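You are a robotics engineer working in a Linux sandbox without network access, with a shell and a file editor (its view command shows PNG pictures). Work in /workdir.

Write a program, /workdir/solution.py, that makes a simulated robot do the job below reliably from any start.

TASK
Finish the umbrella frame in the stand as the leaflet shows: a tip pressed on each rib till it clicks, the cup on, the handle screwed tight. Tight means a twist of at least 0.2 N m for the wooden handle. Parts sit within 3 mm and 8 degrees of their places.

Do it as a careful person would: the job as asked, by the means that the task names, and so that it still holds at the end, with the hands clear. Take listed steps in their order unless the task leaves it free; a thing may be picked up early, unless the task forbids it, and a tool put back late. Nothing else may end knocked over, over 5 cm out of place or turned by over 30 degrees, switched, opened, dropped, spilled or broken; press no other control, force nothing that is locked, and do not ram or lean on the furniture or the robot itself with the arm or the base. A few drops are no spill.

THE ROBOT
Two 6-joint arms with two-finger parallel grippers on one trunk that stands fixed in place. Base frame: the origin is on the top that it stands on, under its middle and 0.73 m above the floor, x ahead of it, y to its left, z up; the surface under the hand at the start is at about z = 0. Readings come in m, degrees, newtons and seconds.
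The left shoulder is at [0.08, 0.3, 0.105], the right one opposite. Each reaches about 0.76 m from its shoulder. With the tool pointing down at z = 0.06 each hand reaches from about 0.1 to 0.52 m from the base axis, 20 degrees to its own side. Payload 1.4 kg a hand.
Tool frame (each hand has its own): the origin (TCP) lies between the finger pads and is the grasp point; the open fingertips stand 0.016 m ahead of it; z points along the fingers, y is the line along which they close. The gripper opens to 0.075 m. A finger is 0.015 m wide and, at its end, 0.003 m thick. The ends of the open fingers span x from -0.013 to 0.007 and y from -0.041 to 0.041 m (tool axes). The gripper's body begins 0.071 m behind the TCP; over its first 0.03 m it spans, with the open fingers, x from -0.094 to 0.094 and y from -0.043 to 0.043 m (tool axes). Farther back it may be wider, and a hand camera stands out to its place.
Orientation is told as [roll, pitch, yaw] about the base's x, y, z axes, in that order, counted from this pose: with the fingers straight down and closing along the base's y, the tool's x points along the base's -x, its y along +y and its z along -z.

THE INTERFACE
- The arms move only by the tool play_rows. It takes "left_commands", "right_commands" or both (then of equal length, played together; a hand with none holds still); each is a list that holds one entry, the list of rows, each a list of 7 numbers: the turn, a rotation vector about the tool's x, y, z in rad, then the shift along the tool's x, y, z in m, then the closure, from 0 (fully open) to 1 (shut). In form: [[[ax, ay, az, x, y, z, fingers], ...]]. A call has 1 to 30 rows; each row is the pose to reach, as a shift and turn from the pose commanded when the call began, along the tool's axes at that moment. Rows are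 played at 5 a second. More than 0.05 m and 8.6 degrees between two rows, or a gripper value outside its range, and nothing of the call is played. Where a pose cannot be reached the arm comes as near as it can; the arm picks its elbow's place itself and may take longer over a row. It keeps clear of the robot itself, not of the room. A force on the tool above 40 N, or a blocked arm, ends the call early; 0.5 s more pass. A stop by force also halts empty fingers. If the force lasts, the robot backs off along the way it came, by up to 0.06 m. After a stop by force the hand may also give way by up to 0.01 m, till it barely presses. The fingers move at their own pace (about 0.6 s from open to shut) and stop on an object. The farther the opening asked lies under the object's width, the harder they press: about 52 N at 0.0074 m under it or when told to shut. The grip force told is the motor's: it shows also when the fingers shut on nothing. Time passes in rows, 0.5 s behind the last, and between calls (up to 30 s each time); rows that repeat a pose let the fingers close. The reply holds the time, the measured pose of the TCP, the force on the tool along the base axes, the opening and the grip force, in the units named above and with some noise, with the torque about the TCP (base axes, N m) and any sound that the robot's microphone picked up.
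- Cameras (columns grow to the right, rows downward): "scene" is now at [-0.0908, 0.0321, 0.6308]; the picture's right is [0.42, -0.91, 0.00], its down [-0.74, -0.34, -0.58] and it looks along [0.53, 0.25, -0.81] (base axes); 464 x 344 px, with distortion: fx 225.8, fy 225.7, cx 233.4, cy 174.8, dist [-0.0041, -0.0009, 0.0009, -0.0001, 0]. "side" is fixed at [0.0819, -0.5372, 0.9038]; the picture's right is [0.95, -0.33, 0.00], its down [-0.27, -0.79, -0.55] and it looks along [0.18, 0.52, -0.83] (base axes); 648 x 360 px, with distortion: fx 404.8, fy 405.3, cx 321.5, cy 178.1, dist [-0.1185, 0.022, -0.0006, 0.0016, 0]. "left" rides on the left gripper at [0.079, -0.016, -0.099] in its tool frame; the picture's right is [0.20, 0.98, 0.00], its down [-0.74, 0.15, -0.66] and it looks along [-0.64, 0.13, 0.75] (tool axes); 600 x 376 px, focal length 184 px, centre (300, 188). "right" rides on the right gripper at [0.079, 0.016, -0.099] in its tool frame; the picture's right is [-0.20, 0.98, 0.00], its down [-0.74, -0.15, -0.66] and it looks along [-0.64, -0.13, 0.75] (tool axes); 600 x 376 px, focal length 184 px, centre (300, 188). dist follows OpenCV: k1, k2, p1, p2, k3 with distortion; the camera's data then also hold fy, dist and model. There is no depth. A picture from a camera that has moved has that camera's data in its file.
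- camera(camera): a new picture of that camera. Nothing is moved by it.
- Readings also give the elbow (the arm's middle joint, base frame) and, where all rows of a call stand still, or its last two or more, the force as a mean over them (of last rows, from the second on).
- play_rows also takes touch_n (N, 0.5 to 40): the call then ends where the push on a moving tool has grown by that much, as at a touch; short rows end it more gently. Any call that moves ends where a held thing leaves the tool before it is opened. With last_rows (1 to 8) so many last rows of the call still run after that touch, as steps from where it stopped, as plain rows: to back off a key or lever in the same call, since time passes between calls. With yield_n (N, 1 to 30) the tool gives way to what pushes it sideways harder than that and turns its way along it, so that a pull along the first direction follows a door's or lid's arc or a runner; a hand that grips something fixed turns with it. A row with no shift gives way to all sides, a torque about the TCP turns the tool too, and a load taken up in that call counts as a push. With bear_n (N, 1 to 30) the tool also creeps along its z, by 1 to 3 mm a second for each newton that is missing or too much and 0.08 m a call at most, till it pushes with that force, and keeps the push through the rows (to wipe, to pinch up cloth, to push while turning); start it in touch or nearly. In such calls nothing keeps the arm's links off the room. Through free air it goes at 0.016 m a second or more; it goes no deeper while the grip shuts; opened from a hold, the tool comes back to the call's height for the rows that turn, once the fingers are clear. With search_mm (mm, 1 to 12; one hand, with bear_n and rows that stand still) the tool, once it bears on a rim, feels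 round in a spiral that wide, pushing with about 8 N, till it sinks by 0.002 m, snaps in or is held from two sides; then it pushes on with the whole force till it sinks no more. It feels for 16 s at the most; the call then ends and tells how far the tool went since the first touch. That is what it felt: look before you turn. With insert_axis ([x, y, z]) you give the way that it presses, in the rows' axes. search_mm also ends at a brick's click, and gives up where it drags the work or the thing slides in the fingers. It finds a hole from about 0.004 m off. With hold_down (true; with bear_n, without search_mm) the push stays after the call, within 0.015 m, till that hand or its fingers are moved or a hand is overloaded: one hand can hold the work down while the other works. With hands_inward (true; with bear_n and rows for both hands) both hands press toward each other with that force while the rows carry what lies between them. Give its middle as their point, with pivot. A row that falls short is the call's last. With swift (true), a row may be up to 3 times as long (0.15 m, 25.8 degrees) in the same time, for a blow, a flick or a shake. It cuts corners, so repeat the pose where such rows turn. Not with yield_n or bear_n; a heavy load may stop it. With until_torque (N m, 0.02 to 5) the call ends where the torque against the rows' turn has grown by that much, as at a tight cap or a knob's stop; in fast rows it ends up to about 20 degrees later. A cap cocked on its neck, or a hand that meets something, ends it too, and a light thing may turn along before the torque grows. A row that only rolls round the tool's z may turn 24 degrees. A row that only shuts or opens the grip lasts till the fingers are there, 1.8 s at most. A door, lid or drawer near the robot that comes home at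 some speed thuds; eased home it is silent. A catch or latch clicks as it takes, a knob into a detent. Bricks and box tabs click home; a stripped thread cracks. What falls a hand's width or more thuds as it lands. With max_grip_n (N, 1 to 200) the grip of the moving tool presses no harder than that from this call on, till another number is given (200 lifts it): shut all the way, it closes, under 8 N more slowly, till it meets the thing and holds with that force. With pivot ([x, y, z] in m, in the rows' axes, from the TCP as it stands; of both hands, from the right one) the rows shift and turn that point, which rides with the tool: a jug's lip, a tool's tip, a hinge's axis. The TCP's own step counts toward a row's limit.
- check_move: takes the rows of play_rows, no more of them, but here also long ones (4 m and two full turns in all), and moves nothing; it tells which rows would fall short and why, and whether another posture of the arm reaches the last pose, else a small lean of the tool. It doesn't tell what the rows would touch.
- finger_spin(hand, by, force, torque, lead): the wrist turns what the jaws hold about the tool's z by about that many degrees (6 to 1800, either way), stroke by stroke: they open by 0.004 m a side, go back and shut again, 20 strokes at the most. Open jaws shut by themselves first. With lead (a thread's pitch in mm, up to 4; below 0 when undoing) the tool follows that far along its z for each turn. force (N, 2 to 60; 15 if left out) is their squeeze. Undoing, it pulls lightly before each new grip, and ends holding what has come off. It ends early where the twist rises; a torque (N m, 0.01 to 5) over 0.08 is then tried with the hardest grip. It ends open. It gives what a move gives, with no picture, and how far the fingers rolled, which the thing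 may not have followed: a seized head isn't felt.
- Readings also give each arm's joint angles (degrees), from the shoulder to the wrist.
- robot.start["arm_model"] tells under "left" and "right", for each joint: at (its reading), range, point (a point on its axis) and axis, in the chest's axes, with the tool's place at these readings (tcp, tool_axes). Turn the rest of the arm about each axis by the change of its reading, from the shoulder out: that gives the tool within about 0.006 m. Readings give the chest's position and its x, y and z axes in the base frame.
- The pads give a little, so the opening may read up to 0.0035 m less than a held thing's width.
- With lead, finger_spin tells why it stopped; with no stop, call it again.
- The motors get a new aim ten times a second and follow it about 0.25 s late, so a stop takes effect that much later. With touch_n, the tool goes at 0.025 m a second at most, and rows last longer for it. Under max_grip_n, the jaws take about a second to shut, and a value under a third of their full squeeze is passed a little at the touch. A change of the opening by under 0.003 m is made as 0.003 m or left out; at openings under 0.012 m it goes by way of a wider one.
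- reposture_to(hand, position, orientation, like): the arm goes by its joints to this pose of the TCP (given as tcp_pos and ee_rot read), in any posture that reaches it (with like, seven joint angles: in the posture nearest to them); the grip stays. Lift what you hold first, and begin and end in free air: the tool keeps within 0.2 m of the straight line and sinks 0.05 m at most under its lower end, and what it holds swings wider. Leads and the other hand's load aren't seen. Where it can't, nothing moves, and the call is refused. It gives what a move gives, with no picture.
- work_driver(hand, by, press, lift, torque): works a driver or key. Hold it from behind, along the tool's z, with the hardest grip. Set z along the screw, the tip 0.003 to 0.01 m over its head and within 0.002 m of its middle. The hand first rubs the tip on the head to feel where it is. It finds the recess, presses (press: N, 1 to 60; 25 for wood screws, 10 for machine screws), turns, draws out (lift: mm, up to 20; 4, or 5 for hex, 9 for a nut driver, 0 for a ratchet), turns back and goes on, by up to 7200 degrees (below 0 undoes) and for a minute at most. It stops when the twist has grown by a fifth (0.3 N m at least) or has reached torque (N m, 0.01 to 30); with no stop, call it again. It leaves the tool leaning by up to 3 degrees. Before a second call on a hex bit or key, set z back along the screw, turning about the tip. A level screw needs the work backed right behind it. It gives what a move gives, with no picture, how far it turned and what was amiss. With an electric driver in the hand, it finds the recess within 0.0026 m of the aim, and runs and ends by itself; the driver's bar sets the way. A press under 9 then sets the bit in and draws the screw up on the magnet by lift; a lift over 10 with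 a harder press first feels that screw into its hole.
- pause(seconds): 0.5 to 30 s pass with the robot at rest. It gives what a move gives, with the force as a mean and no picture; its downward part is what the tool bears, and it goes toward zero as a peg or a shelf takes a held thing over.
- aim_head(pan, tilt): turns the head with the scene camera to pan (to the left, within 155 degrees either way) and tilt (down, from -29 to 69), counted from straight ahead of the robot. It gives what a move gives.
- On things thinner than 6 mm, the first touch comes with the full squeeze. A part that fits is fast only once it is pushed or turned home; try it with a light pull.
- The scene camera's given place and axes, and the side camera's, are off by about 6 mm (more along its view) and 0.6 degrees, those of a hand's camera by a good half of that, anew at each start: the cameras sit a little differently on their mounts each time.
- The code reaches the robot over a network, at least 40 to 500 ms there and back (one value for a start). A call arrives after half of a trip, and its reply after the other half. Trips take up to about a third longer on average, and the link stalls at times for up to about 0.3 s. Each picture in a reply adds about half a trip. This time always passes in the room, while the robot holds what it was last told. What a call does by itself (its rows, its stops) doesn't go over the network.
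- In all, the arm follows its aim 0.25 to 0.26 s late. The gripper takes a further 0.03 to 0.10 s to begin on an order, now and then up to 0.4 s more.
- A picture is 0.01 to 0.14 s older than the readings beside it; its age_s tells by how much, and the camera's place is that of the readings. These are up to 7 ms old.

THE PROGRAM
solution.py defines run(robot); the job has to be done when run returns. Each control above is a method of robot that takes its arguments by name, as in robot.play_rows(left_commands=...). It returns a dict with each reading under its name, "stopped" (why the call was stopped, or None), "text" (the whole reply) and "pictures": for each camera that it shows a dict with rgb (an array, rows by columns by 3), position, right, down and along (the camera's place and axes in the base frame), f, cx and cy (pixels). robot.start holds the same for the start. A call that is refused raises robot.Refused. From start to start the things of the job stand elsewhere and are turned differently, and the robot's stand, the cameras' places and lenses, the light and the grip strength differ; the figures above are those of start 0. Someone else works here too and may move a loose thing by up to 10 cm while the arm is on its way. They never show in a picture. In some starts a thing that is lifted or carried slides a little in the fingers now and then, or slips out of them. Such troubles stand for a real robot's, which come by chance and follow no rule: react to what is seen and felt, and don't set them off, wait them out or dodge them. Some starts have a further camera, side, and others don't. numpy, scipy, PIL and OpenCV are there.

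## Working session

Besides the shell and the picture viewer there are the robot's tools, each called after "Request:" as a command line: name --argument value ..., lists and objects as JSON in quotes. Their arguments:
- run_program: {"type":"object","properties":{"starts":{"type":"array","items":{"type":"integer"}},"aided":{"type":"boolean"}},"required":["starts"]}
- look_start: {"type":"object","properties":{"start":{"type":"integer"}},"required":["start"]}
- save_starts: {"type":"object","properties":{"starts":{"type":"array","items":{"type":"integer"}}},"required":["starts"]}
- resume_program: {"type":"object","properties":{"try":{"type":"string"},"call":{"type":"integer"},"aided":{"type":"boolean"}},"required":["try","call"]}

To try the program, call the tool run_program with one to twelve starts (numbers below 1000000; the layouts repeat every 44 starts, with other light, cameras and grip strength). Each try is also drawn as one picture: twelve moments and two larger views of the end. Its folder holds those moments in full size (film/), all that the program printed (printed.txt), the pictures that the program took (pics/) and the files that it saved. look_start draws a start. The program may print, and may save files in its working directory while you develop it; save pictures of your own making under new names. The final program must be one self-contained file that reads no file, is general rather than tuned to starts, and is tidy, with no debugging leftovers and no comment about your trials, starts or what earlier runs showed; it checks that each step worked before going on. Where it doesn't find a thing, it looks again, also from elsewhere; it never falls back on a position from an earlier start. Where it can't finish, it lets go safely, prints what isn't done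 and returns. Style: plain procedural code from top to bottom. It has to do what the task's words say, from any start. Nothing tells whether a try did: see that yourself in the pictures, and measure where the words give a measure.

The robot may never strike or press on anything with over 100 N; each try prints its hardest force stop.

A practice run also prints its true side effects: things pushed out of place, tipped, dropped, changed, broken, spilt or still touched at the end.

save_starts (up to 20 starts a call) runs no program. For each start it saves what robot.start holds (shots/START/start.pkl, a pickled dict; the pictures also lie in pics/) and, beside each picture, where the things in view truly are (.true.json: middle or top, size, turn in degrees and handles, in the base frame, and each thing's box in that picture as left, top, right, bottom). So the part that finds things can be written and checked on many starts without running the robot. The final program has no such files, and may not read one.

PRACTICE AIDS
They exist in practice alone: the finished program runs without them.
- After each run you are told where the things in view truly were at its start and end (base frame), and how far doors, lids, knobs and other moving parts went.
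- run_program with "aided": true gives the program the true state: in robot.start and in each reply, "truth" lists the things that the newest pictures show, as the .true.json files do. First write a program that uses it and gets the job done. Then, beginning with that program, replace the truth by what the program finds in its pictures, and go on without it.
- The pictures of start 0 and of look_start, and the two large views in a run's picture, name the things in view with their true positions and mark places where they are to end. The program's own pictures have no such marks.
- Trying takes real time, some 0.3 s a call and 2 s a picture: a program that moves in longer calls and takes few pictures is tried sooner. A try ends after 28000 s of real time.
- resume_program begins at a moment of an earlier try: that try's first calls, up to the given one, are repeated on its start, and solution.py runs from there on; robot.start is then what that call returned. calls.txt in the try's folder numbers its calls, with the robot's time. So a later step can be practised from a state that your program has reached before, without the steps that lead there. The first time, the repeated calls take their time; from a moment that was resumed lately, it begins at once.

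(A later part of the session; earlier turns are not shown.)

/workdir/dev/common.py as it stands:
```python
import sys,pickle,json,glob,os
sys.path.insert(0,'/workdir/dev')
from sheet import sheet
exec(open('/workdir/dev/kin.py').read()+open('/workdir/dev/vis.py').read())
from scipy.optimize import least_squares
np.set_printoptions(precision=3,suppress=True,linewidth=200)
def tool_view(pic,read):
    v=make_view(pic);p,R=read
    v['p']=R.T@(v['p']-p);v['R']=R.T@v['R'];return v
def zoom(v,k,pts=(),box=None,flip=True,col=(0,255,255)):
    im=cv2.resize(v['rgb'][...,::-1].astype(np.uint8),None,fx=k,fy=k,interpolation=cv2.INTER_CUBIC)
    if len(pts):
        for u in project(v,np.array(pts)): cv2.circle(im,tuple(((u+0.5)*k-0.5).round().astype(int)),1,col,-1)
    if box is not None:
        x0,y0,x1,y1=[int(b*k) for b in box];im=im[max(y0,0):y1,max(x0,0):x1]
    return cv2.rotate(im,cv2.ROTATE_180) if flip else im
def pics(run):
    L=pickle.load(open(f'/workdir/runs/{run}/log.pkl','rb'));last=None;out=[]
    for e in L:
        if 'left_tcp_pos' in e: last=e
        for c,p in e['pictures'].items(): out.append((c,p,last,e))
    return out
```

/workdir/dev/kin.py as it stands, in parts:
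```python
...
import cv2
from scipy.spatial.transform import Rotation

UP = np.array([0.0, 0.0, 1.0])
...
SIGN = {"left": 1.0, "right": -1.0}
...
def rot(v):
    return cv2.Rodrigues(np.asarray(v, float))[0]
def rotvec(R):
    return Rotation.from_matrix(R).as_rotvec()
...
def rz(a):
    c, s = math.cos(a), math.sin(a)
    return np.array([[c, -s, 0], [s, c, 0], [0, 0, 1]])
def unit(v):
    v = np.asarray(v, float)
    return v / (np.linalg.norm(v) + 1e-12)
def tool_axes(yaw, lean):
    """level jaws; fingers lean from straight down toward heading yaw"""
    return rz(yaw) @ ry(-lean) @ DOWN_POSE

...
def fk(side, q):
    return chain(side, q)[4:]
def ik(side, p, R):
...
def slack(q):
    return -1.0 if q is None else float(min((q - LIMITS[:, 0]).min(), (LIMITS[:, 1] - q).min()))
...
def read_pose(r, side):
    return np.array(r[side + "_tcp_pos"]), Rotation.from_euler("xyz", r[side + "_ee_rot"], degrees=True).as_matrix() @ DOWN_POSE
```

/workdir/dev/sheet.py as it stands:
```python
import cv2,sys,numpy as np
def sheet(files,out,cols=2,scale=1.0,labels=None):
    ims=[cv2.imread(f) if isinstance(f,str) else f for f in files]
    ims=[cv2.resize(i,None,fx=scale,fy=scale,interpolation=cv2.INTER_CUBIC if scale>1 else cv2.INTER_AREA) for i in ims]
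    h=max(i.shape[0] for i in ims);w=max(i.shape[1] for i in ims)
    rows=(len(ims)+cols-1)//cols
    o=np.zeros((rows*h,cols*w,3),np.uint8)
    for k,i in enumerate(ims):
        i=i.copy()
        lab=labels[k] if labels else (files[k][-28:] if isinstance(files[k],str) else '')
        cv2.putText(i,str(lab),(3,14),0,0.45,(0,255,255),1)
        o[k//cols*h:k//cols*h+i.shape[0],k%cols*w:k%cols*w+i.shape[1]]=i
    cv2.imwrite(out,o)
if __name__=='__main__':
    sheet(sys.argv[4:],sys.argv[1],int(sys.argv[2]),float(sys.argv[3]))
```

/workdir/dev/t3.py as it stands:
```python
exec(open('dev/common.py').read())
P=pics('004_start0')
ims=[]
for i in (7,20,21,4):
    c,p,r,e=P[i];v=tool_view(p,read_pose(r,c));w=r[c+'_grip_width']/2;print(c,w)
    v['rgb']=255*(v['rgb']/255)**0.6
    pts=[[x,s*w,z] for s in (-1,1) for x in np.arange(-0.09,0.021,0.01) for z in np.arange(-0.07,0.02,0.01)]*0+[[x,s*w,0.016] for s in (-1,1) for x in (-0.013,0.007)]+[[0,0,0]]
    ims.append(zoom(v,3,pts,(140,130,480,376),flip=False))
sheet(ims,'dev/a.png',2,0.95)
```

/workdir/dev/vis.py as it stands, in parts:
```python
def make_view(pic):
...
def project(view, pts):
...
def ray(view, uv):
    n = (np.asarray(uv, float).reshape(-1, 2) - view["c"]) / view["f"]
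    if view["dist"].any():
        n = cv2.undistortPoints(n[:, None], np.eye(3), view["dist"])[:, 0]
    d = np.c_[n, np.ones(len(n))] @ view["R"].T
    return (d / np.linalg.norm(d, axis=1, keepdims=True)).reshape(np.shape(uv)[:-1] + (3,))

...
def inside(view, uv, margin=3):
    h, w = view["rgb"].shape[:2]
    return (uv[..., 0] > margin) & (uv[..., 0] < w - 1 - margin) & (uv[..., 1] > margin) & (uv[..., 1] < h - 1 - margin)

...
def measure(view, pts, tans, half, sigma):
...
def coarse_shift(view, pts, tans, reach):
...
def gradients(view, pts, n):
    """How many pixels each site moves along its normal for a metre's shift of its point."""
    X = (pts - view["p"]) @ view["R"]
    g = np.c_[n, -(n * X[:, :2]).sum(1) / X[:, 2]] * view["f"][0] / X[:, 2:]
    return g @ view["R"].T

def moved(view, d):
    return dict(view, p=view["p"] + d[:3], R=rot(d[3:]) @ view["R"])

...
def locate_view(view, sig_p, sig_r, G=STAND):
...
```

View /workdir/dev/a.png

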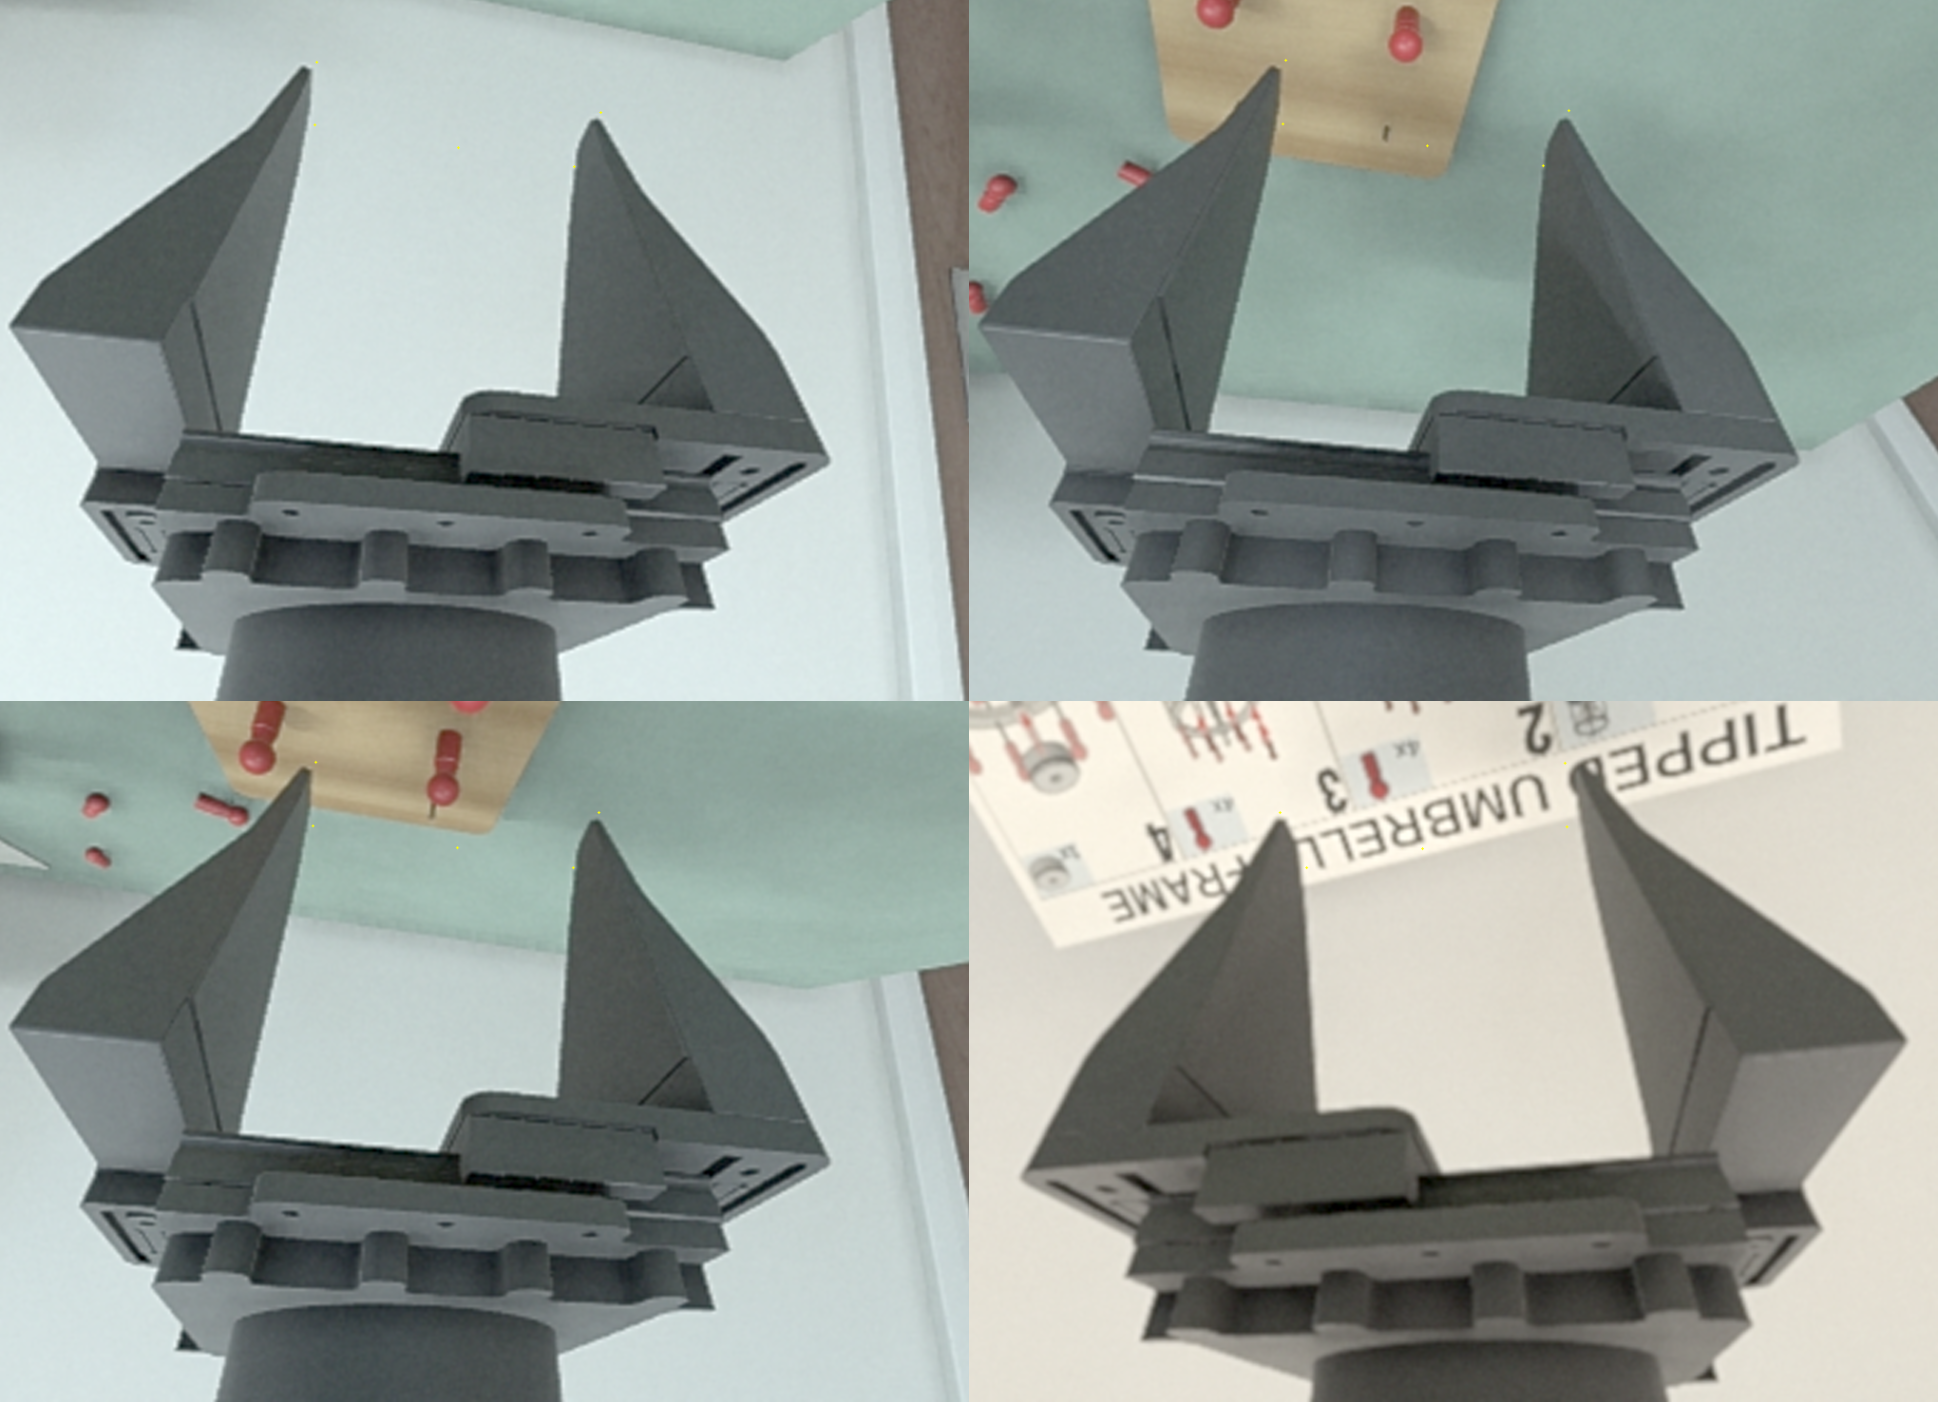

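```bash
cd /workdir; sed -i 's/for i in (7,20,21,4)/for i in (22,23)/' dev/t3.py; python3 dev/t3.py
```

```text
left 0.0
left 0.01105
```

View /workdir/dev/a.png

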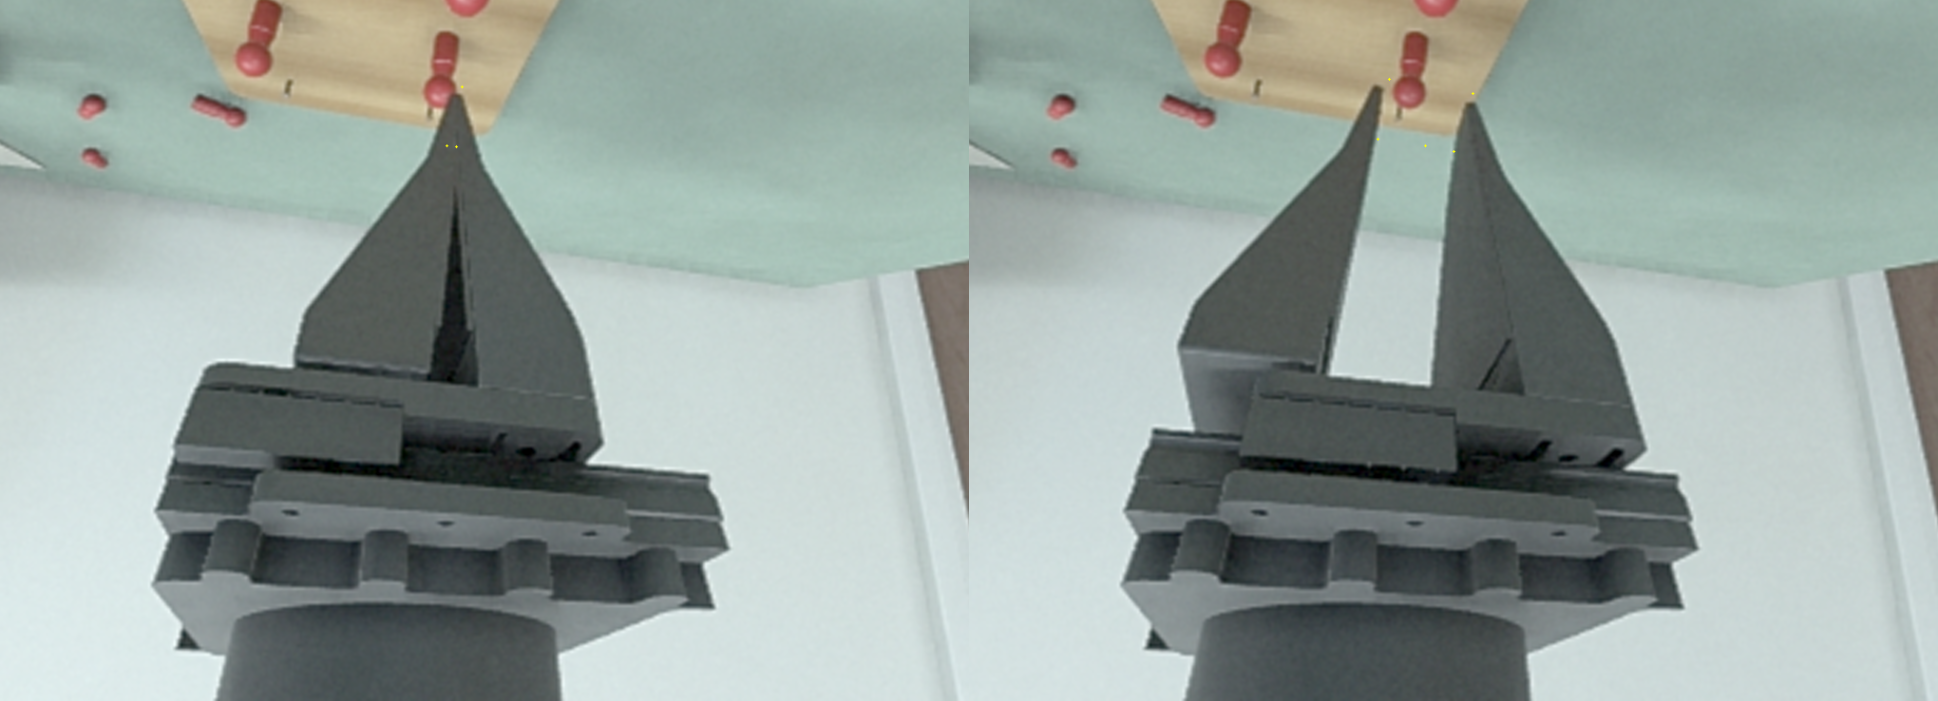

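```bash
cd /workdir; cat > dev/t4.py <<'E'
exec(open('dev/common.py').read())
P=pics('004_start0')
c,p,r,e=P[7];v=tool_view(p,read_pose(r,c));print(v['p'])
F={'A apex':[(306,68),(408,88),(453,95)],'A kink':[(252,126),(371,152),(428,162)],'A c2':[(45,278),(229,300),(306,312)],'A corner':[(11,326),(211,346),(296,357)],'A inner':[(160,341),(349,361),(430,373)],
'B apex':[(597,120),(502,103),(459,96)],'B kink':[(645,197),(538,180),(484,170)],'B c2':[(775,345),(640,328),(578,318)],'B corner':[(829,462),(676,448),(604,440)],'B slide':[(470,393),(289,374),(212,366)]}
for k,o in F.items():
    uv=(np.array(o)+0.5)/2.85-0.5+[140,130];s=-1 if k[0]=='A' else 1
    f=lambda x:(project(v,x+np.outer([0.0375,0.01105,0],[0,s,0]))-uv).ravel()
    r=least_squares(f,np.zeros(3));print(k,r.x*1000,np.abs(r.fun).max().round(2))
E
python3 dev/t4.py
```

```text
[ 0.079 -0.017 -0.099]
A apex [ 4.515 -2.582 15.5  ] 0.63
A kink [  4.352  -8.292 -11.365] 1.69
A c2 [  4.869 -25.643 -52.555] 0.89
A corner [  5.161 -25.494 -60.417] 1.1
A inner [  6.19   -6.027 -61.076] 1.14
B apex [ 5.655 -0.778 13.798] 0.29
B kink [  5.675   5.01  -14.079] 1.15
B c2 [  5.895  19.685 -49.146] 0.68
B corner [  3.368  21.304 -67.739] 0.62
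B slide [  3.12  -36.565 -62.232] 0.56
```

```bash
cd /workdir; cat >> dev/vis.py <<'E'

def fit_sites(view, prior, sites_of, sig_p, sig_r, sigmas):
    info = np.diag([sig_p ** -2] * 3 + [sig_r ** -2] * 3)
    for sigma in sigmas:
        S = sites_of(view)
        q, n, w = measure(view, S[:, :3], S[:, 3:6], S[:, 6], sigma)
        for _ in range(4):
            r = ((q - project(view, S[:, :3])) * n).sum(1)
            g = gradients(view, S[:, :3], n)
            J = np.c_[-g, np.cross(g, S[:, :3] - view["p"])]
            u = w / (1 + (r / (0.35 * sigma)) ** 2) / 0.6 ** 2
            back = np.r_[prior["p"] - view["p"], rotvec(prior["R"] @ view["R"].T)]
            view = moved(view, np.linalg.solve(J.T * u @ J + info, J.T @ (u * r) + info @ back))
    seen = inside(view, project(view, S[:, :3]))
    return view, float((w * np.exp(-(r / 0.5) ** 2)).sum() / max(seen.sum(), 60))
E
cat > dev/fing.py <<'E'
exec(open('dev/common.py').read())
P=pics('004_start0')
c,p,r,e=P[7];v=tool_view(p,read_pose(r,c));v['p']=v['p']+[0.0008,0.0017,0.001]
def bp(uv,axis,val):
    d=ray(v,(np.array(uv)+0.5)/2.85-0.5+[140,130]);return v['p']+d*(val-v['p'][axis])/d[axis]
X=0.0062
segs=[[bp((298,72),0,X),bp((256,122),0,X)],[bp((240,135),0,X),bp((55,270),0,X)],[bp((40,283),0,X),bp((15,319),0,X)],
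[bp((20,340),2,-0.06),bp((92,458),2,-0.06)],[bp((302,150),0,-0.016),bp((243,418),0,-0.07)],
[bp((605,128),0,X),bp((640,190),0,X)],[bp((652,206),0,X),bp((755,320),0,X)],[bp((780,355),0,0.005),bp((824,450),0,0.005)],
[bp((569,230),0,-0.025),bp((559,388),0,-0.062)],[bp((250,435),2,-0.066),bp((435,452),2,-0.066)],[bp((490,392),2,-0.061),bp((548,396),2,-0.061)],
[bp((820,468),2,-0.067),bp((735,508),2,-0.067)]]
segs=np.array(segs)
def sites(segs,side):
    t=np.linspace(0,1,8)[None,:,None]
    p=segs[:,:1]*(1-t)+segs[:,1:]*t;d=segs[:,1:]-segs[:,:1];d=np.broadcast_to(d/np.linalg.norm(d,axis=2,keepdims=True),p.shape)
    m=[1,SIGN[side],1]
    return np.c_[p.reshape(-1,3)*m,d.reshape(-1,3)*m,np.zeros(len(segs)*8)]
V=[]
for k in range(34):
    s=pickle.load(open(f'shots/{k}/start.pkl','rb'))
    for side in SIGN:
        w=tool_view(s['pictures'][side],read_pose(s,side));del w['rgb'];w['rgb']=np.empty((376,600,0));V.append((side,w))
def fitm(w,side,S):
    sh,sc=coarse_shift(w,S[:,:3],S[:,3:6],16)
    w2=dict(w,p=w['p']-w['R'][:,:2]@sh/w['f'][0]*0.105);w.pop('tensor');w2.pop('tensor')
    return fit_sites(w2,w,lambda _:S,0.003,0.006,(4,3,2,1.5,1))
for it in range(4):
    R=[];D=[];Q=[]
    for side,w in V:
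        S=sites(segs,side);f,sc=fitm(w,side,S);Q.append(sc)
        q,n,wt=measure(f,S[:,:3],S[:,3:6],S[:,6],2)
        g=gradients(f,S[:,:3],n);r=((q-project(f,S[:,:3]))*n).sum(1)
        R.append(g/(g**2).sum(1)[:,None]*r[:,None]*[1,SIGN[side],1]);D.append(np.r_[(f['p']-w['p'])*[1,SIGN[side],1]*1000,np.degrees(rotvec(f['R']@w['R'].T))*[SIGN[side],1,SIGN[side]],f['p']*[1,SIGN[side],1]*1000])
    R=np.median(R,0).reshape(-1,8,3);A=np.c_[1-np.linspace(0,1,8),np.linspace(0,1,8)]
    segs=segs+np.array([np.linalg.lstsq(A,r,rcond=None)[0] for r in R])
    D=np.array(D);print(np.sort(Q)[[0,1,2,34,-1]],np.abs(R).max()*1000,'\n',D.mean(0),'\n',D.std(0))
print(D[::2].mean(0),D[1::2].mean(0))
print(np.round(segs*1000,1).reshape(-1,6).tolist())
f,sc=fitm(V[0][1],'left',sites(segs,'left'));print(f['p'],v['p'],sc)
E
python3 dev/fing.py
```

```text
[0.078 0.105 0.119 0.321 0.581] 0.34318575106941823 
 [ -0.924   0.107   0.914  -0.213   0.119   0.11   78.09  -16.22  -98.323] 
 [2.839 1.853 1.93  0.203 0.187 0.143 2.684 1.754 1.773]
[0.108 0.118 0.124 0.368 0.642] 0.1841238228462716 
 [ -1.062   0.02    0.88   -0.217   0.099   0.111  77.951 -16.307 -98.357] 
 [2.75  1.869 1.844 0.198 0.207 0.148 2.583 1.838 1.714]
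[0.101 0.11  0.131 0.375 0.623] 0.19707053859052226 
 [ -1.048  -0.01    0.855  -0.209   0.078   0.099  77.966 -16.336 -98.382] 
 [2.757 1.878 1.805 0.196 0.204 0.148 2.59  1.854 1.688]
[0.115 0.124 0.139 0.38  0.609] 0.291738421169309 
 [ -1.057  -0.052   0.767  -0.191   0.063   0.087  77.957 -16.379 -98.47 ] 
 [2.782 1.93  1.808 0.188 0.205 0.142 2.598 1.891 1.689]
[ -1.192  -0.008   1.243  -0.22    0.036   0.101  77.742 -16.353 -98.329] [ -0.921  -0.096   0.29   -0.162   0.09    0.073  78.172 -16.405 -98.61 ]
[[6.2, -39.5, 13.2, 6.3, -43.5, -8.4], [5.9, -44.9, -13.5, 6.0, -60.4, -50.2], [6.2, -61.3, -52.5, 6.4, -61.5, -58.5], [3.6, -60.7, -60.3, -39.2, -61.0, -60.1], [-16.0, -37.5, 10.1, -69.9, -42.0, -38.0], [6.0, 39.9, 12.0, 6.3, 43.6, -10.8], [6.3, 45.1, -15.6, 5.9, 57.2, -43.2], [4.9, 60.3, -49.2, 5.3, 60.0, -65.5], [-24.9, 40.1, 3.6, -62.0, 45.3, -25.0], [-6.3, -28.6, -66.1, -6.9, -0.6, -66.0], [4.2, 5.8, -60.8, 4.7, 14.8, -61.0], [2.0, 60.4, -67.4, -18.6, 57.7, -67.1]]
[ 0.08  -0.015 -0.098] [ 0.08  -0.015 -0.098] 0.5506330609069553
```

```bash
cd /workdir; cat >> dev/vis.py <<'E'

FINGER_EDGES = np.array([
    [6.2, -39.5, 13.2, 6.3, -43.5, -8.4], [5.9, -44.9, -13.5, 6.0, -60.4, -50.2], [6.2, -61.3, -52.5, 6.4, -61.5, -58.5],
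    [3.6, -60.7, -60.3, -39.2, -61.0, -60.1], [-16.0, -37.5, 10.1, -69.9, -42.0, -38.0], [6.0, 39.9, 12.0, 6.3, 43.6, -10.8],
    [6.3, 45.1, -15.6, 5.9, 57.2, -43.2], [4.9, 60.3, -49.2, 5.3, 60.0, -65.5], [-24.9, 40.1, 3.6, -62.0, 45.3, -25.0],
    [-6.3, -28.6, -66.1, -6.9, -0.6, -66.0], [4.2, 5.8, -60.8, 4.7, 14.8, -61.0], [2.0, 60.4, -67.4, -18.6, 57.7, -67.1]]) / 1000

def fit_mount(view, side):
    ends = FINGER_EDGES.reshape(-1, 2, 3) * [1, SIGN[side], 1]
    S = np.array([np.r_[a + t * (b - a), unit(b - a), 0] for a, b in ends for t in np.linspace(0, 1, 8)])
    coarse_shift(view, S[:2, :3], S[:2, 3:6], 1)
    fits = []
    for near in (-0.005, 0, 0.005):
        v = moved(view, np.r_[view["R"][:, 2] * near, 0, 0, 0])
        shift, _ = coarse_shift(v, S[:, :3], S[:, 3:6], 18)
        v = moved(v, np.r_[-v["R"][:, :2] @ shift / v["f"][0] * 0.105, 0, 0, 0])
        fits.append(fit_sites(v, view, lambda _: S, 0.003, 0.005, (4, 3, 2, 1.5, 1)))
    return max(fits, key=lambda f: f[1])
E
cat > dev/core0.py <<'E'
import pickle, builtins
LOG = open("log.txt", "w")
def print(*a):
    builtins.print(*a, file=LOG, flush=True)
np.set_printoptions(precision=4, suppress=True, linewidth=200)
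S = {"log": []}
ARM = {}
BAND = np.radians([0.35, 0.7, 1.1, 1.0, 0.8, 0.8])
LASH = np.radians([0.2, 0.06, 0.06, 0.06, 0.05, 0.05])
CAL_SIGMA = np.r_[np.radians([1, 1, 1.5, 2.5, 2.5, 3]), [0.006] * 2, 0.002, [0.0015] * 3]
def note(tag, r):
    if "left_tcp_pos" in r:
        S["r"] = r
    if "truth" in r:
        S["truth"] = r["truth"]
    d = {k: v for k, v in r.items() if k != "pictures"}
    d["tag"] = tag
    d["cmd"] = {s: ARM[s]["cmd"] for s in ARM}
    d["pictures"] = {c: dict(p) for c, p in r.get("pictures", {}).items()}
    S["log"].append(d)
    S["n"] = len(S["log"]) - 1
    return r
def dump():
    pickle.dump(S["log"], open("log.pkl", "wb"))
    pickle.dump({"ARM": ARM, "stand": S.get("stand")}, open("state.pkl", "wb"))
def begin(robot):
    S["robot"] = robot
    for side in SIGN:
        ARM[side] = dict(cmd=read_pose(robot.start, side), grip=0.0, cal=np.zeros(12), seen=[], mount=None)
    note("start", robot.start)
def model(side, q, cal):
    p, R = fk(side, q + cal[:6])
    return p + cal[6:9] + R @ cal[9:12], R
def q_now(side):
    q = ik(side, *read_pose(S["r"], side))
    return q - LASH * np.tanh((ik(side, *ARM[side]["cmd"]) - q) / 0.004)
def tool(side):
    return model(side, q_now(side), ARM[side]["cal"])
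def q_for(side, p, R):
    cal = ARM[side]["cal"]
    q = ik(side, p - cal[6:9] - R @ cal[9:12], R)
    return None if q is None else q - cal[:6]
def calibrate(side):
    A = ARM[side]
    def res(cal):
        out = []
        for q, p, R in A["seen"]:
            pm, Rm = model(side, q, cal)
            out.append(np.r_[(pm - p) / 0.001, rotvec(Rm @ R.T) / 0.006])
        return np.r_[np.ravel(out), cal / CAL_SIGMA]
    A["cal"] = least_squares(res, A["cal"], loss="soft_l1", f_scale=1.5, x_scale=CAL_SIGMA).x
def play(side, poses, grip=None, **kw):
    A = ARM[side]
    if grip is not None:
        A["grip"] = grip
    r = None
    for i in range(0, len(poses), 30):
        p0, R0 = A["cmd"]
        rows = [[*map(float, rotvec(R0.T @ R)), *map(float, R0.T @ (p - p0)), A["grip"]] for p, R in poses[i:i + 30]]
        r = S["robot"].play_rows(**{side + "_commands": [rows]}, **kw)
        A["cmd"] = poses[i:i + 30][-1]
        if r["stopped"]:
            print("STOP", r["stopped"])
            A["cmd"] = read_pose(r, side)
        note("play", r)
        extra = [k for k in r if not k.startswith(("left", "right", "chest", "head")) and k not in ("t", "text", "stopped", "truth", "pictures")]
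        if extra:
            print("   extra", {k: r[k] for k in extra})
        if r["stopped"]:
            break
    return r
def line(a, b, step=0.03, turn=7):
    v = rotvec(a[1].T @ b[1])
    n = max(1, math.ceil(np.linalg.norm(b[0] - a[0]) / step), math.ceil(math.degrees(np.linalg.norm(v)) / turn))
    return [(a[0] + (b[0] - a[0]) * k / n, a[1] @ rot(v * k / n)) for k in range(1, n + 1)]
def jline(side, qa, qb, step=0.04, turn=8):
    n = 1
    while True:
        P = [fk(side, qa + (qb - qa) * k / n) for k in range(n + 1)]
        if all(np.linalg.norm(u[0] - v[0]) < step and np.degrees(np.linalg.norm(rotvec(u[1].T @ v[1]))) < turn for u, v in zip(P, P[1:])):
            return P[1:]
        n += 1
def go(side, p, R, hold=1, step=0.04, **kw):
    qd = q_for(side, np.array(p, float), R)
    assert slack(qd) > 0, (p, None if qd is None else np.degrees(qd))
    e = qd - q_now(side)
    P = jline(side, ik(side, *ARM[side]["cmd"]), qd + np.tanh(e / 0.002) * (BAND + LASH), step)
    return play(side, P + P[-1:] * hold, **kw)
def settle(side, p, R, n=5, tol=0.0005, verbose=False):
    qd = q_for(side, p, R)
    for i in range(n):
        q, qc = q_now(side), ik(side, *ARM[side]["cmd"])
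        e, lead = qd - q, qc - q
        err = tool(side)[0] - p
        if verbose:
            print("   settle", i, "mm", np.round(err * 1000, 1), "e", np.round(np.degrees(e), 2), "lead", np.round(np.degrees(lead), 2))
        if np.linalg.norm(err) < tol and np.abs(e).max() < 0.02 or i == n - 1:
            break
        # least turn of the joints that mends the position, preferring those that need not turn back
        J = np.array([(fk(side, q + d)[0] - fk(side, q)[0]) / 1e-5 for d in np.eye(6) * 1e-5]).T
        sg = np.where(lead >= 0, 1.0, -1.0)
        A = np.vstack([J / 0.0002, np.eye(6) / 0.01]) * sg
        x, _ = nnls(A, np.r_[-err / 0.0002, e / 0.01])
        if np.linalg.norm(J @ (x * sg) + err) < max(0.0003, 0.3 * np.linalg.norm(err)):
            qn = qc + x * sg
        else:
            qn = np.where(e * lead > 0, qc + e, qd + np.sign(e) * BAND * 0.6)
        play(side, line(ARM[side]["cmd"], fk(side, qn)) + [fk(side, qn)])
    return err
def snap(cam, tag=""):
    return note("snap " + tag, S["robot"].camera(camera=cam))["pictures"][cam]
def mount(side):
    v = make_view(snap(side))
    p, R = read_pose(S["r"], side)
    v, s = fit_mount(dict(v, p=R.T @ (v["p"] - p), R=R.T @ v["R"]), side)
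    ARM[side]["mount"] = (v["p"], v["R"])
    print("mount", side, v["p"], round(s, 2))
def look(side, tag=""):
    v = make_view(snap(side, tag))
    p, R = tool(side)
    mp, mR = ARM[side]["mount"]
    v = dict(v, p=p + R @ mp, R=R @ mR)
    S["log"][-1]["view"] = (v["p"], v["R"])
    S["log"][-1]["tool"] = (p, R)
    return v
def locate(side, tag="", learn=True):
    A = ARM[side]
    v = look(side, tag)
    n = len(A["seen"])
    w, s = locate_view(dict(v, p=v["p"] - S["stand"]), *((0.008, 0.06) if n == 0 else (0.005, 0.025) if n < 4 else (0.003, 0.012)))
    w["p"] = w["p"] + S["stand"]
    mp, mR = A["mount"]
    R = w["R"] @ mR.T
    p = w["p"] - R @ mp
    print(S["n"], "locate", side, tag, round(s, 2), np.round((p - tool(side)[0]) * 1000, 1), np.round(np.degrees(rotvec(w["R"] @ v["R"].T)), 1))
    S["log"][-1]["view"] = (w["p"], w["R"])
    S["log"][-1]["tool"] = (p, R)
    if s > 0.25 and learn:
        A["seen"].append((q_now(side), p, R))
        calibrate(side)
    return w, (p, R)
def T(yaw, lean):
    return tool_axes(math.radians(yaw), math.radians(lean))
def head(yaw):
    return rz(math.radians(yaw))[:, 0]
def park(side):
    go(side, [0.15, SIGN[side] * 0.45, 0.28], T(SIGN[side] * 40, 35))
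def prepare(robot):
    begin(robot)
    c = S["stand"] = np.array([t["centre"] for t in robot.start["truth"] if t["name"] == "frame stand"][0]) * [1, 1, 0]
    for side in SIGN:
        go(side, [0.28, SIGN[side] * 0.3, 0.2], T(0, 30))
        go(side, [0.28, SIGN[side] * 0.3, 0.33], T(0, 50))
        mount(side)
    S["az"] = {}
    for side in SIGN:
        az = S["az"][side] = math.degrees(math.atan2(c[1] - SIGN[side] * 0.3, c[0] - 0.06))
        for dy, lean, back, z in ((0, 35, 0.08, 0.26), (35, 35, 0.07, 0.25), (-35, 35, 0.07, 0.25), (0, 25, 0.03, 0.24), (0, 50, 0.12, 0.22)):
            go(side, c - back * head(az + dy) + UP * z, T(az + dy, lean))
            locate(side)
        print("cal", np.degrees(ARM[side]["cal"][:6]), ARM[side]["cal"][6:] * 1000)
        go(side, [0.25, SIGN[side] * 0.3, 0.28], T(0, 35))
def truth(name, near):
    ts = [t for t in S["truth"] if name in t["name"]]
    if not ts:
        return None
    t = min(ts, key=lambda t: np.linalg.norm(np.array(t["centre"]) - near))
    return t["centre"], t["yaw"], t["tilt"]
def closure(w):
    return 1 - w / 0.075
def grip(side, w, **kw):
    r = play(side, [ARM[side]["cmd"]] * 3, grip=closure(w), **kw)
    print("grip", r[side + "_grip_width"], r[side + "_grasp_force"])
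    return r
def status(side, tag=""):
    r = S["r"]
    print("  ", tag, "tool", np.round(tool(side)[0] * 1000, 1), "F", r.get(side + "_mean force", r[side + "_wrist_force"]), "M", r[side + "_moment"], "w", r[side + "_grip_width"])
E
sed -i 's/^from scipy.spatial.transform import Rotation/from scipy.spatial.transform import Rotation\nfrom scipy.optimize import least_squares, nnls/' dev/kin.py
cat > dev/e3.py <<'E'
def run(robot):
  try:
    prepare(robot)
    c = S["stand"]
    tip = c + [-0.025, 0.17, 0.033]
    R = T(0, 30)
    go("left", tip + UP * 0.06, R, grip=closure(0.03)); look("left", "above")
    go("left", tip + UP * 0.02, R); settle("left", tip + UP * 0.02, R, verbose=True); look("left", "above")
    go("left", tip - UP * 0.003, R, step=0.01); settle("left", tip - UP * 0.003, R, verbose=True); look("left", "around")
    grip("left", 0); look("left", "shut"); print(truth("tip", tip)); status("left")
    go("left", tip + UP * 0.03, R, step=0.01); look("left", "lifted"); print(truth("rib tip", tip + UP * 0.03)); status("left")
    go("left", tip + UP * 0.2, R)
    az = S["az"]["left"]; R = T(az, 30)
    rib = c + 0.06 * head(135) + UP * 0.185
    go("left", rib + UP * 0.04, R); settle("left", rib + UP * 0.04, R, verbose=True)
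    locate("left", "held"); status("left"); print(truth("rib tip", rib + UP * 0.04))
    go("right", rib - 0.09 * head(az + 90) + UP * 0.02, T(az + 90, 40)); locate("right", "observe")
    go("left", rib + UP * 0.024, R, step=0.01); settle("left", rib + UP * 0.024, R, verbose=True)
    locate("left", "held"); locate("right", "observe"); status("left"); print(truth("rib tip", rib + UP * 0.03), rib)
  finally:
    dump()
E
cat dev/kin.py dev/vis.py dev/core0.py dev/e3.py > solution.py
```

```text
(no output)
```

Request:
run_program --starts '[0]' --aided true

```text
start 0: the program ran to its end; ended at 74 s after 62 calls; force stops 0; side effects: tip3 is still touched; picture: runs/006_start0/film.png
truly, at the start (base frame, m): silver tip cup middle [0.191, -0.096, 0.008], turned 77.0 degrees; red rib tip middle [0.421, 0.145, 0.005], turned -114.0 degrees; red rib tip middle [0.174, 0.17, 0.005], turned -145.0 degrees; red rib tip middle [0.262, 0.25, 0.026], turned -90.0 degrees; red rib tip middle [0.312, 0.25, 0.026], turned -90.0 degrees; red rib tip middle [0.312, 0.19, 0.026], turned -90.0 degrees; red rib tip middle [0.538, 0.03, 0.005], turned -8.0 degrees; red rib tip middle [0.443, 0.071, 0.005], turned -36.0 degrees; wooden handle middle [0.405, 0.025, 0.015], turned 144.0 degrees; tipping leaflet middle [0.517, -0.251, 0.133], turned -85.0 degrees; tip board middle [0.287, 0.22, 0.01], turned -90.0 degrees; handle board middle [0.279, -0.149, 0.012], turned -94.0 degrees; frame stand middle [0.287, 0.02, 0.105], turned -90.0 degrees
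truly, at the end (base frame, m): silver tip cup middle [0.191, -0.096, 0.008], turned 77.0 degrees; red rib tip middle [0.421, 0.145, 0.005], turned -114.0 degrees; red rib tip middle [0.174, 0.17, 0.005], turned -145.0 degrees; red rib tip middle [0.261, 0.25, 0.026], turned -90.0 degrees; red rib tip middle [0.241, 0.066, 0.203], turned -141.0 degrees; red rib tip middle [0.311, 0.249, 0.026], turned -90.0 degrees; red rib tip middle [0.311, 0.189, 0.026], turned -90.0 degrees; red rib tip middle [0.538, 0.03, 0.005], turned -8.0 degrees; red rib tip middle [0.443, 0.071, 0.005], turned -36.0 degrees; wooden handle middle [0.405, 0.025, 0.015], turned 144.0 degrees; frame stand middle [0.287, 0.02, 0.105], turned -90.0 degrees; tip board middle [0.286, 0.219, 0.01], turned -90.0 degrees; handle board middle [0.279, -0.149, 0.012], turned -94.0 degrees; tipping leaflet middle [0.517, -0.251, 0.133], turned -85.0 degrees
```

```bash
cd /workdir; cat runs/006_start0/log.txt | cut -c1-170; cat >> dev/common.py <<'E'
def views(run):
    L=pickle.load(open(f'/workdir/runs/{run}/log.pkl','rb'));out={}
    for i,e in enumerate(L):
        for c,p in e['pictures'].items():
            v=make_view(p);v['cam']=c;v['tag']=e['tag'];v['truth']=e.get('truth');v['n']=i
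            if 'view' in e: v['p'],v['R']=e['view'];v['tool']=e.get('tool')
            out[i if i else c]=v
    return out
def crop(v,c,half,k,pts=(),gamma=1.0):
    u=project(v,np.array(c)) if len(c)==3 else np.array(c,float)
    M=np.array([[k,0,-k*(u[0]-half)],[0,k,-k*(u[1]-half)]],float)
    im=cv2.warpAffine((255*(v['rgb'][...,::-1]/255)**gamma).astype(np.uint8),M,(int(2*half*k),)*2,flags=cv2.INTER_CUBIC)
    if len(pts):
        for q in project(v,np.array(pts)): cv2.circle(im,tuple(((q-u+half)*k).round().astype(int)),1,(0,255,255),-1)
    return cv2.rotate(im,cv2.ROTATE_180) if v.get('cam') in SIGN else im
E
python3 - <<'E'
exec(open('/workdir/dev/common.py').read())
V=views('006_start0');ks=[k for k,v in V.items() if v['tag'][5:] in('above','around','shut','lifted','held','observe')]
ims=[crop(V[k],V[k]['tool'][0]-UP*0.01 if V[k]['cam']=='left' else [0.245,0.062,0.205],45,5.3,[V[k]['tool'][0]],0.8) for k in ks]
sheet(ims,'/workdir/dev/a.png',4,1,labels=[f"{k} {V[k]['tag']}" for k in ks])
E
```

```text
mount left [ 0.0798 -0.0152 -0.0982] 0.62
mount right [ 0.0758  0.0151 -0.0945] 0.6
8 locate left  0.42 [-2.   8.6 -4.4] [ 1.5  1.5 -1. ]
10 locate left  0.45 [-0.7 -1.5 -1.2] [ 0.1 -0.1  0.2]
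12 locate left  0.48 [0.9 0.2 1.5] [-0.2  0.  -0.4]
14 locate left  0.42 [-0.2 -0.4  0.9] [ 0.  -0.1  0.4]
16 locate left  0.43 [ 0.1 -0.5 -1.2] [-0.1 -0.  -0.3]
cal [-0.3964  0.1312  0.3925  1.492  -0.9542 -0.9887] [ 2.9451  2.0169  0.4435  1.1739 -0.0043 -1.0957]
19 locate right  0.33 [-9.9  3.4  5.7] [ 2.4  1.2 -3.2]
21 locate right  0.34 [ 2.5 -1.9 -0.3] [ 0.1 -0.2  0.2]
23 locate right  0.34 [-3.   1.7 -1.4] [ 0.3  0.  -0.2]
25 locate right  0.34 [-0.3  0.8 -0.2] [-0.1  0.1  0.3]
27 locate right  0.31 [-0.4 -0.6 -0.1] [ 0.1 -0.3  0.1]
cal [ 0.1543  0.4198 -0.6553 -1.2801 -0.1143  3.9262] [-9.3822 -3.0368  0.5548  1.2931  0.3091 -2.2195]
   settle 0 mm [-1.1  1.2 -1.5] e [ 0.08 -0.19 -0.11 -0.22 -0.02 -0.07] lead [-0.03  0.57  1.05 -1.28  0.69  0.66]
   settle 1 mm [-0.2 -0.6 -1.3] e [-0.23 -0.24 -0.16  0.28 -0.11 -0.05] lead [-0.02 -0.66 -0.82 -1.   -0.59 -0.53]
   settle 2 mm [-0.  -0.7 -1. ] e [-0.29 -0.21 -0.11  0.28 -0.18  0.09] lead [-0.26 -0.99 -0.77 -1.   -0.82 -1.01]
   settle 3 mm [ 0.3 -0.9  1.2] e [-0.18  0.34 -0.06  0.27  0.18  1.08] lead [-0.37 -0.71 -0.72 -1.01 -0.72 -0.74]
   settle 4 mm [-0.4 -0.7  0.8] e [-0.18  0.34 -0.09  0.06  0.08  0.21] lead [-0.56  0.76 -0.81  0.66  0.56  0.69]
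   settle 0 mm [-1.4 -0.1  1.1] e [-0.24  0.3   0.12 -0.57 -0.04 -0.14] lead [-0.74  1.06  1.28 -1.63  0.45  0.66]
   settle 1 mm [ 1.2 -0.8  0.8] e [-0.17  0.13 -0.04  0.34 -0.34 -0.32] lead [-0.9   1.19  1.24 -1.27  0.16  0.49]
   settle 2 mm [ 1.5 -0.8  0.7] e [-0.1   0.2  -0.16  0.55 -0.27 -0.2 ] lead [-0.83  1.26  1.34 -1.06  0.23  0.6 ]
   settle 3 mm [ 1.6 -0.8  0.4] e [-0.12 -0.07  0.01  0.41 -0.33 -0.23] lead [-0.95  1.19 -0.65  1.01 -0.81 -0.71]
   settle 4 mm [ 1.5 -0.7  0.5] e [ 0.16 -0.13  0.13  0.29  0.14  0.14] lead [-0.78  1.13 -0.61  1.41 -0.65 -0.58]
grip 0.0086 52.2
([0.263, 0.19, 0.026], -90.0, 4)
    tool [263.7 190.8  30.8] F [-1.4, 0.36, 1.29] M [0.0, -0.05, -0.01] w 0.0086
([0.258, 0.189, 0.057], -90.0, 4)
    tool [260.6 190.6  62.6] F [0.8, 1.2, -1.9] M [-0.05, -0.04, -0.01] w 0.0086
   settle 0 mm [-1.1 -1.9 -0.3] e [-0.32 -0.15  0.07  0.07  0.05 -0.28] lead [ 0.23  0.61 -1.09 -0.99 -0.8  -1.13]
   settle 1 mm [-0.5 -1.8  0.3] e [-0.29 -0.15  0.16  0.1   0.08  0.41] lead [-0.5  -0.57  0.82  0.7   0.56 -0.72]
   settle 2 mm [-0.5 -1.  -1. ] e [-0.22 -0.12 -0.11  0.14  0.08  0.56] lead [-0.67 -0.7   0.72  0.84  0.61 -0.57]
   settle 3 mm [-0.3  0.8 -1.4] e [-0.04 -0.1  -0.13 -0.16 -0.02  0.53] lead [-0.64 -0.88  0.69  0.56  0.55 -0.6 ]
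   settle 4 mm [-0.3  1.5 -1.9] e [ 0.13 -0.06 -0.23 -0.24  0.11  0.35] lead [-0.51 -0.93 -0.89 -0.84 -0.37  0.83]
53 locate left held 0.36 [-0.3 -0.   0.1] [ 0.1  0.  -0.1]
    tool [244.2  64.  223.2] F [-0.1, -1.5, -0.5] M [0.08, -0.04, -0.04] w 0.0086
([0.241, 0.067, 0.217], -141.0, 4)
55 locate right observe 0.28 [-1.2 -1.2 -1.9] [-0.4  0.6  0.1]
   settle 0 mm [ 0.5 -0.  -2.1] e [ 0.09 -0.16 -0.28  0.2  -0.04 -0.24] lead [ 0.64 -0.87  0.88 -0.86 -0.06  0.6 ]
   settle 1 mm [-0.3 -0.9 -1.9] e [-0.14 -0.11 -0.31  0.29 -0.06 -0.25] lead [ 0.47 -1.21  0.85 -0.86 -0.11  0.59]
   settle 2 mm [-1.   0.4 -1.8] e [-0.12 -0.1  -0.21 -0.13 -0.09 -0.24] lead [-0.33 -1.31 -0.87  0.47 -0.19 -0.72]
   settle 3 mm [-0.7  0.5  0.3] e [-0.03  0.22 -0.14 -0.01  0.05  0.03] lead [-0.37 -0.98 -1.12  0.59 -0.15 -0.68]
   settle 4 mm [-0.9  0.7  0.3] e [-0.06  0.19 -0.07 -0.15  0.02  0.11] lead [-0.44  0.61 -1.19 -0.75  0.5   0.59]
61 locate left held 0.38 [-0.   0.1 -0. ] [ 0. -0. -0.]
62 locate right observe 0.29 [-0.9 -0.5 -1.3] [-0.3  0.4  0. ]
    tool [243.6  63.2 209.3] F [-2.2, 1.8, -2.8] M [0.02, 0.01, -0.04] w 0.0086
([0.241, 0.066, 0.203], -141.0, 4) [0.2446 0.0624 0.185 ]
```

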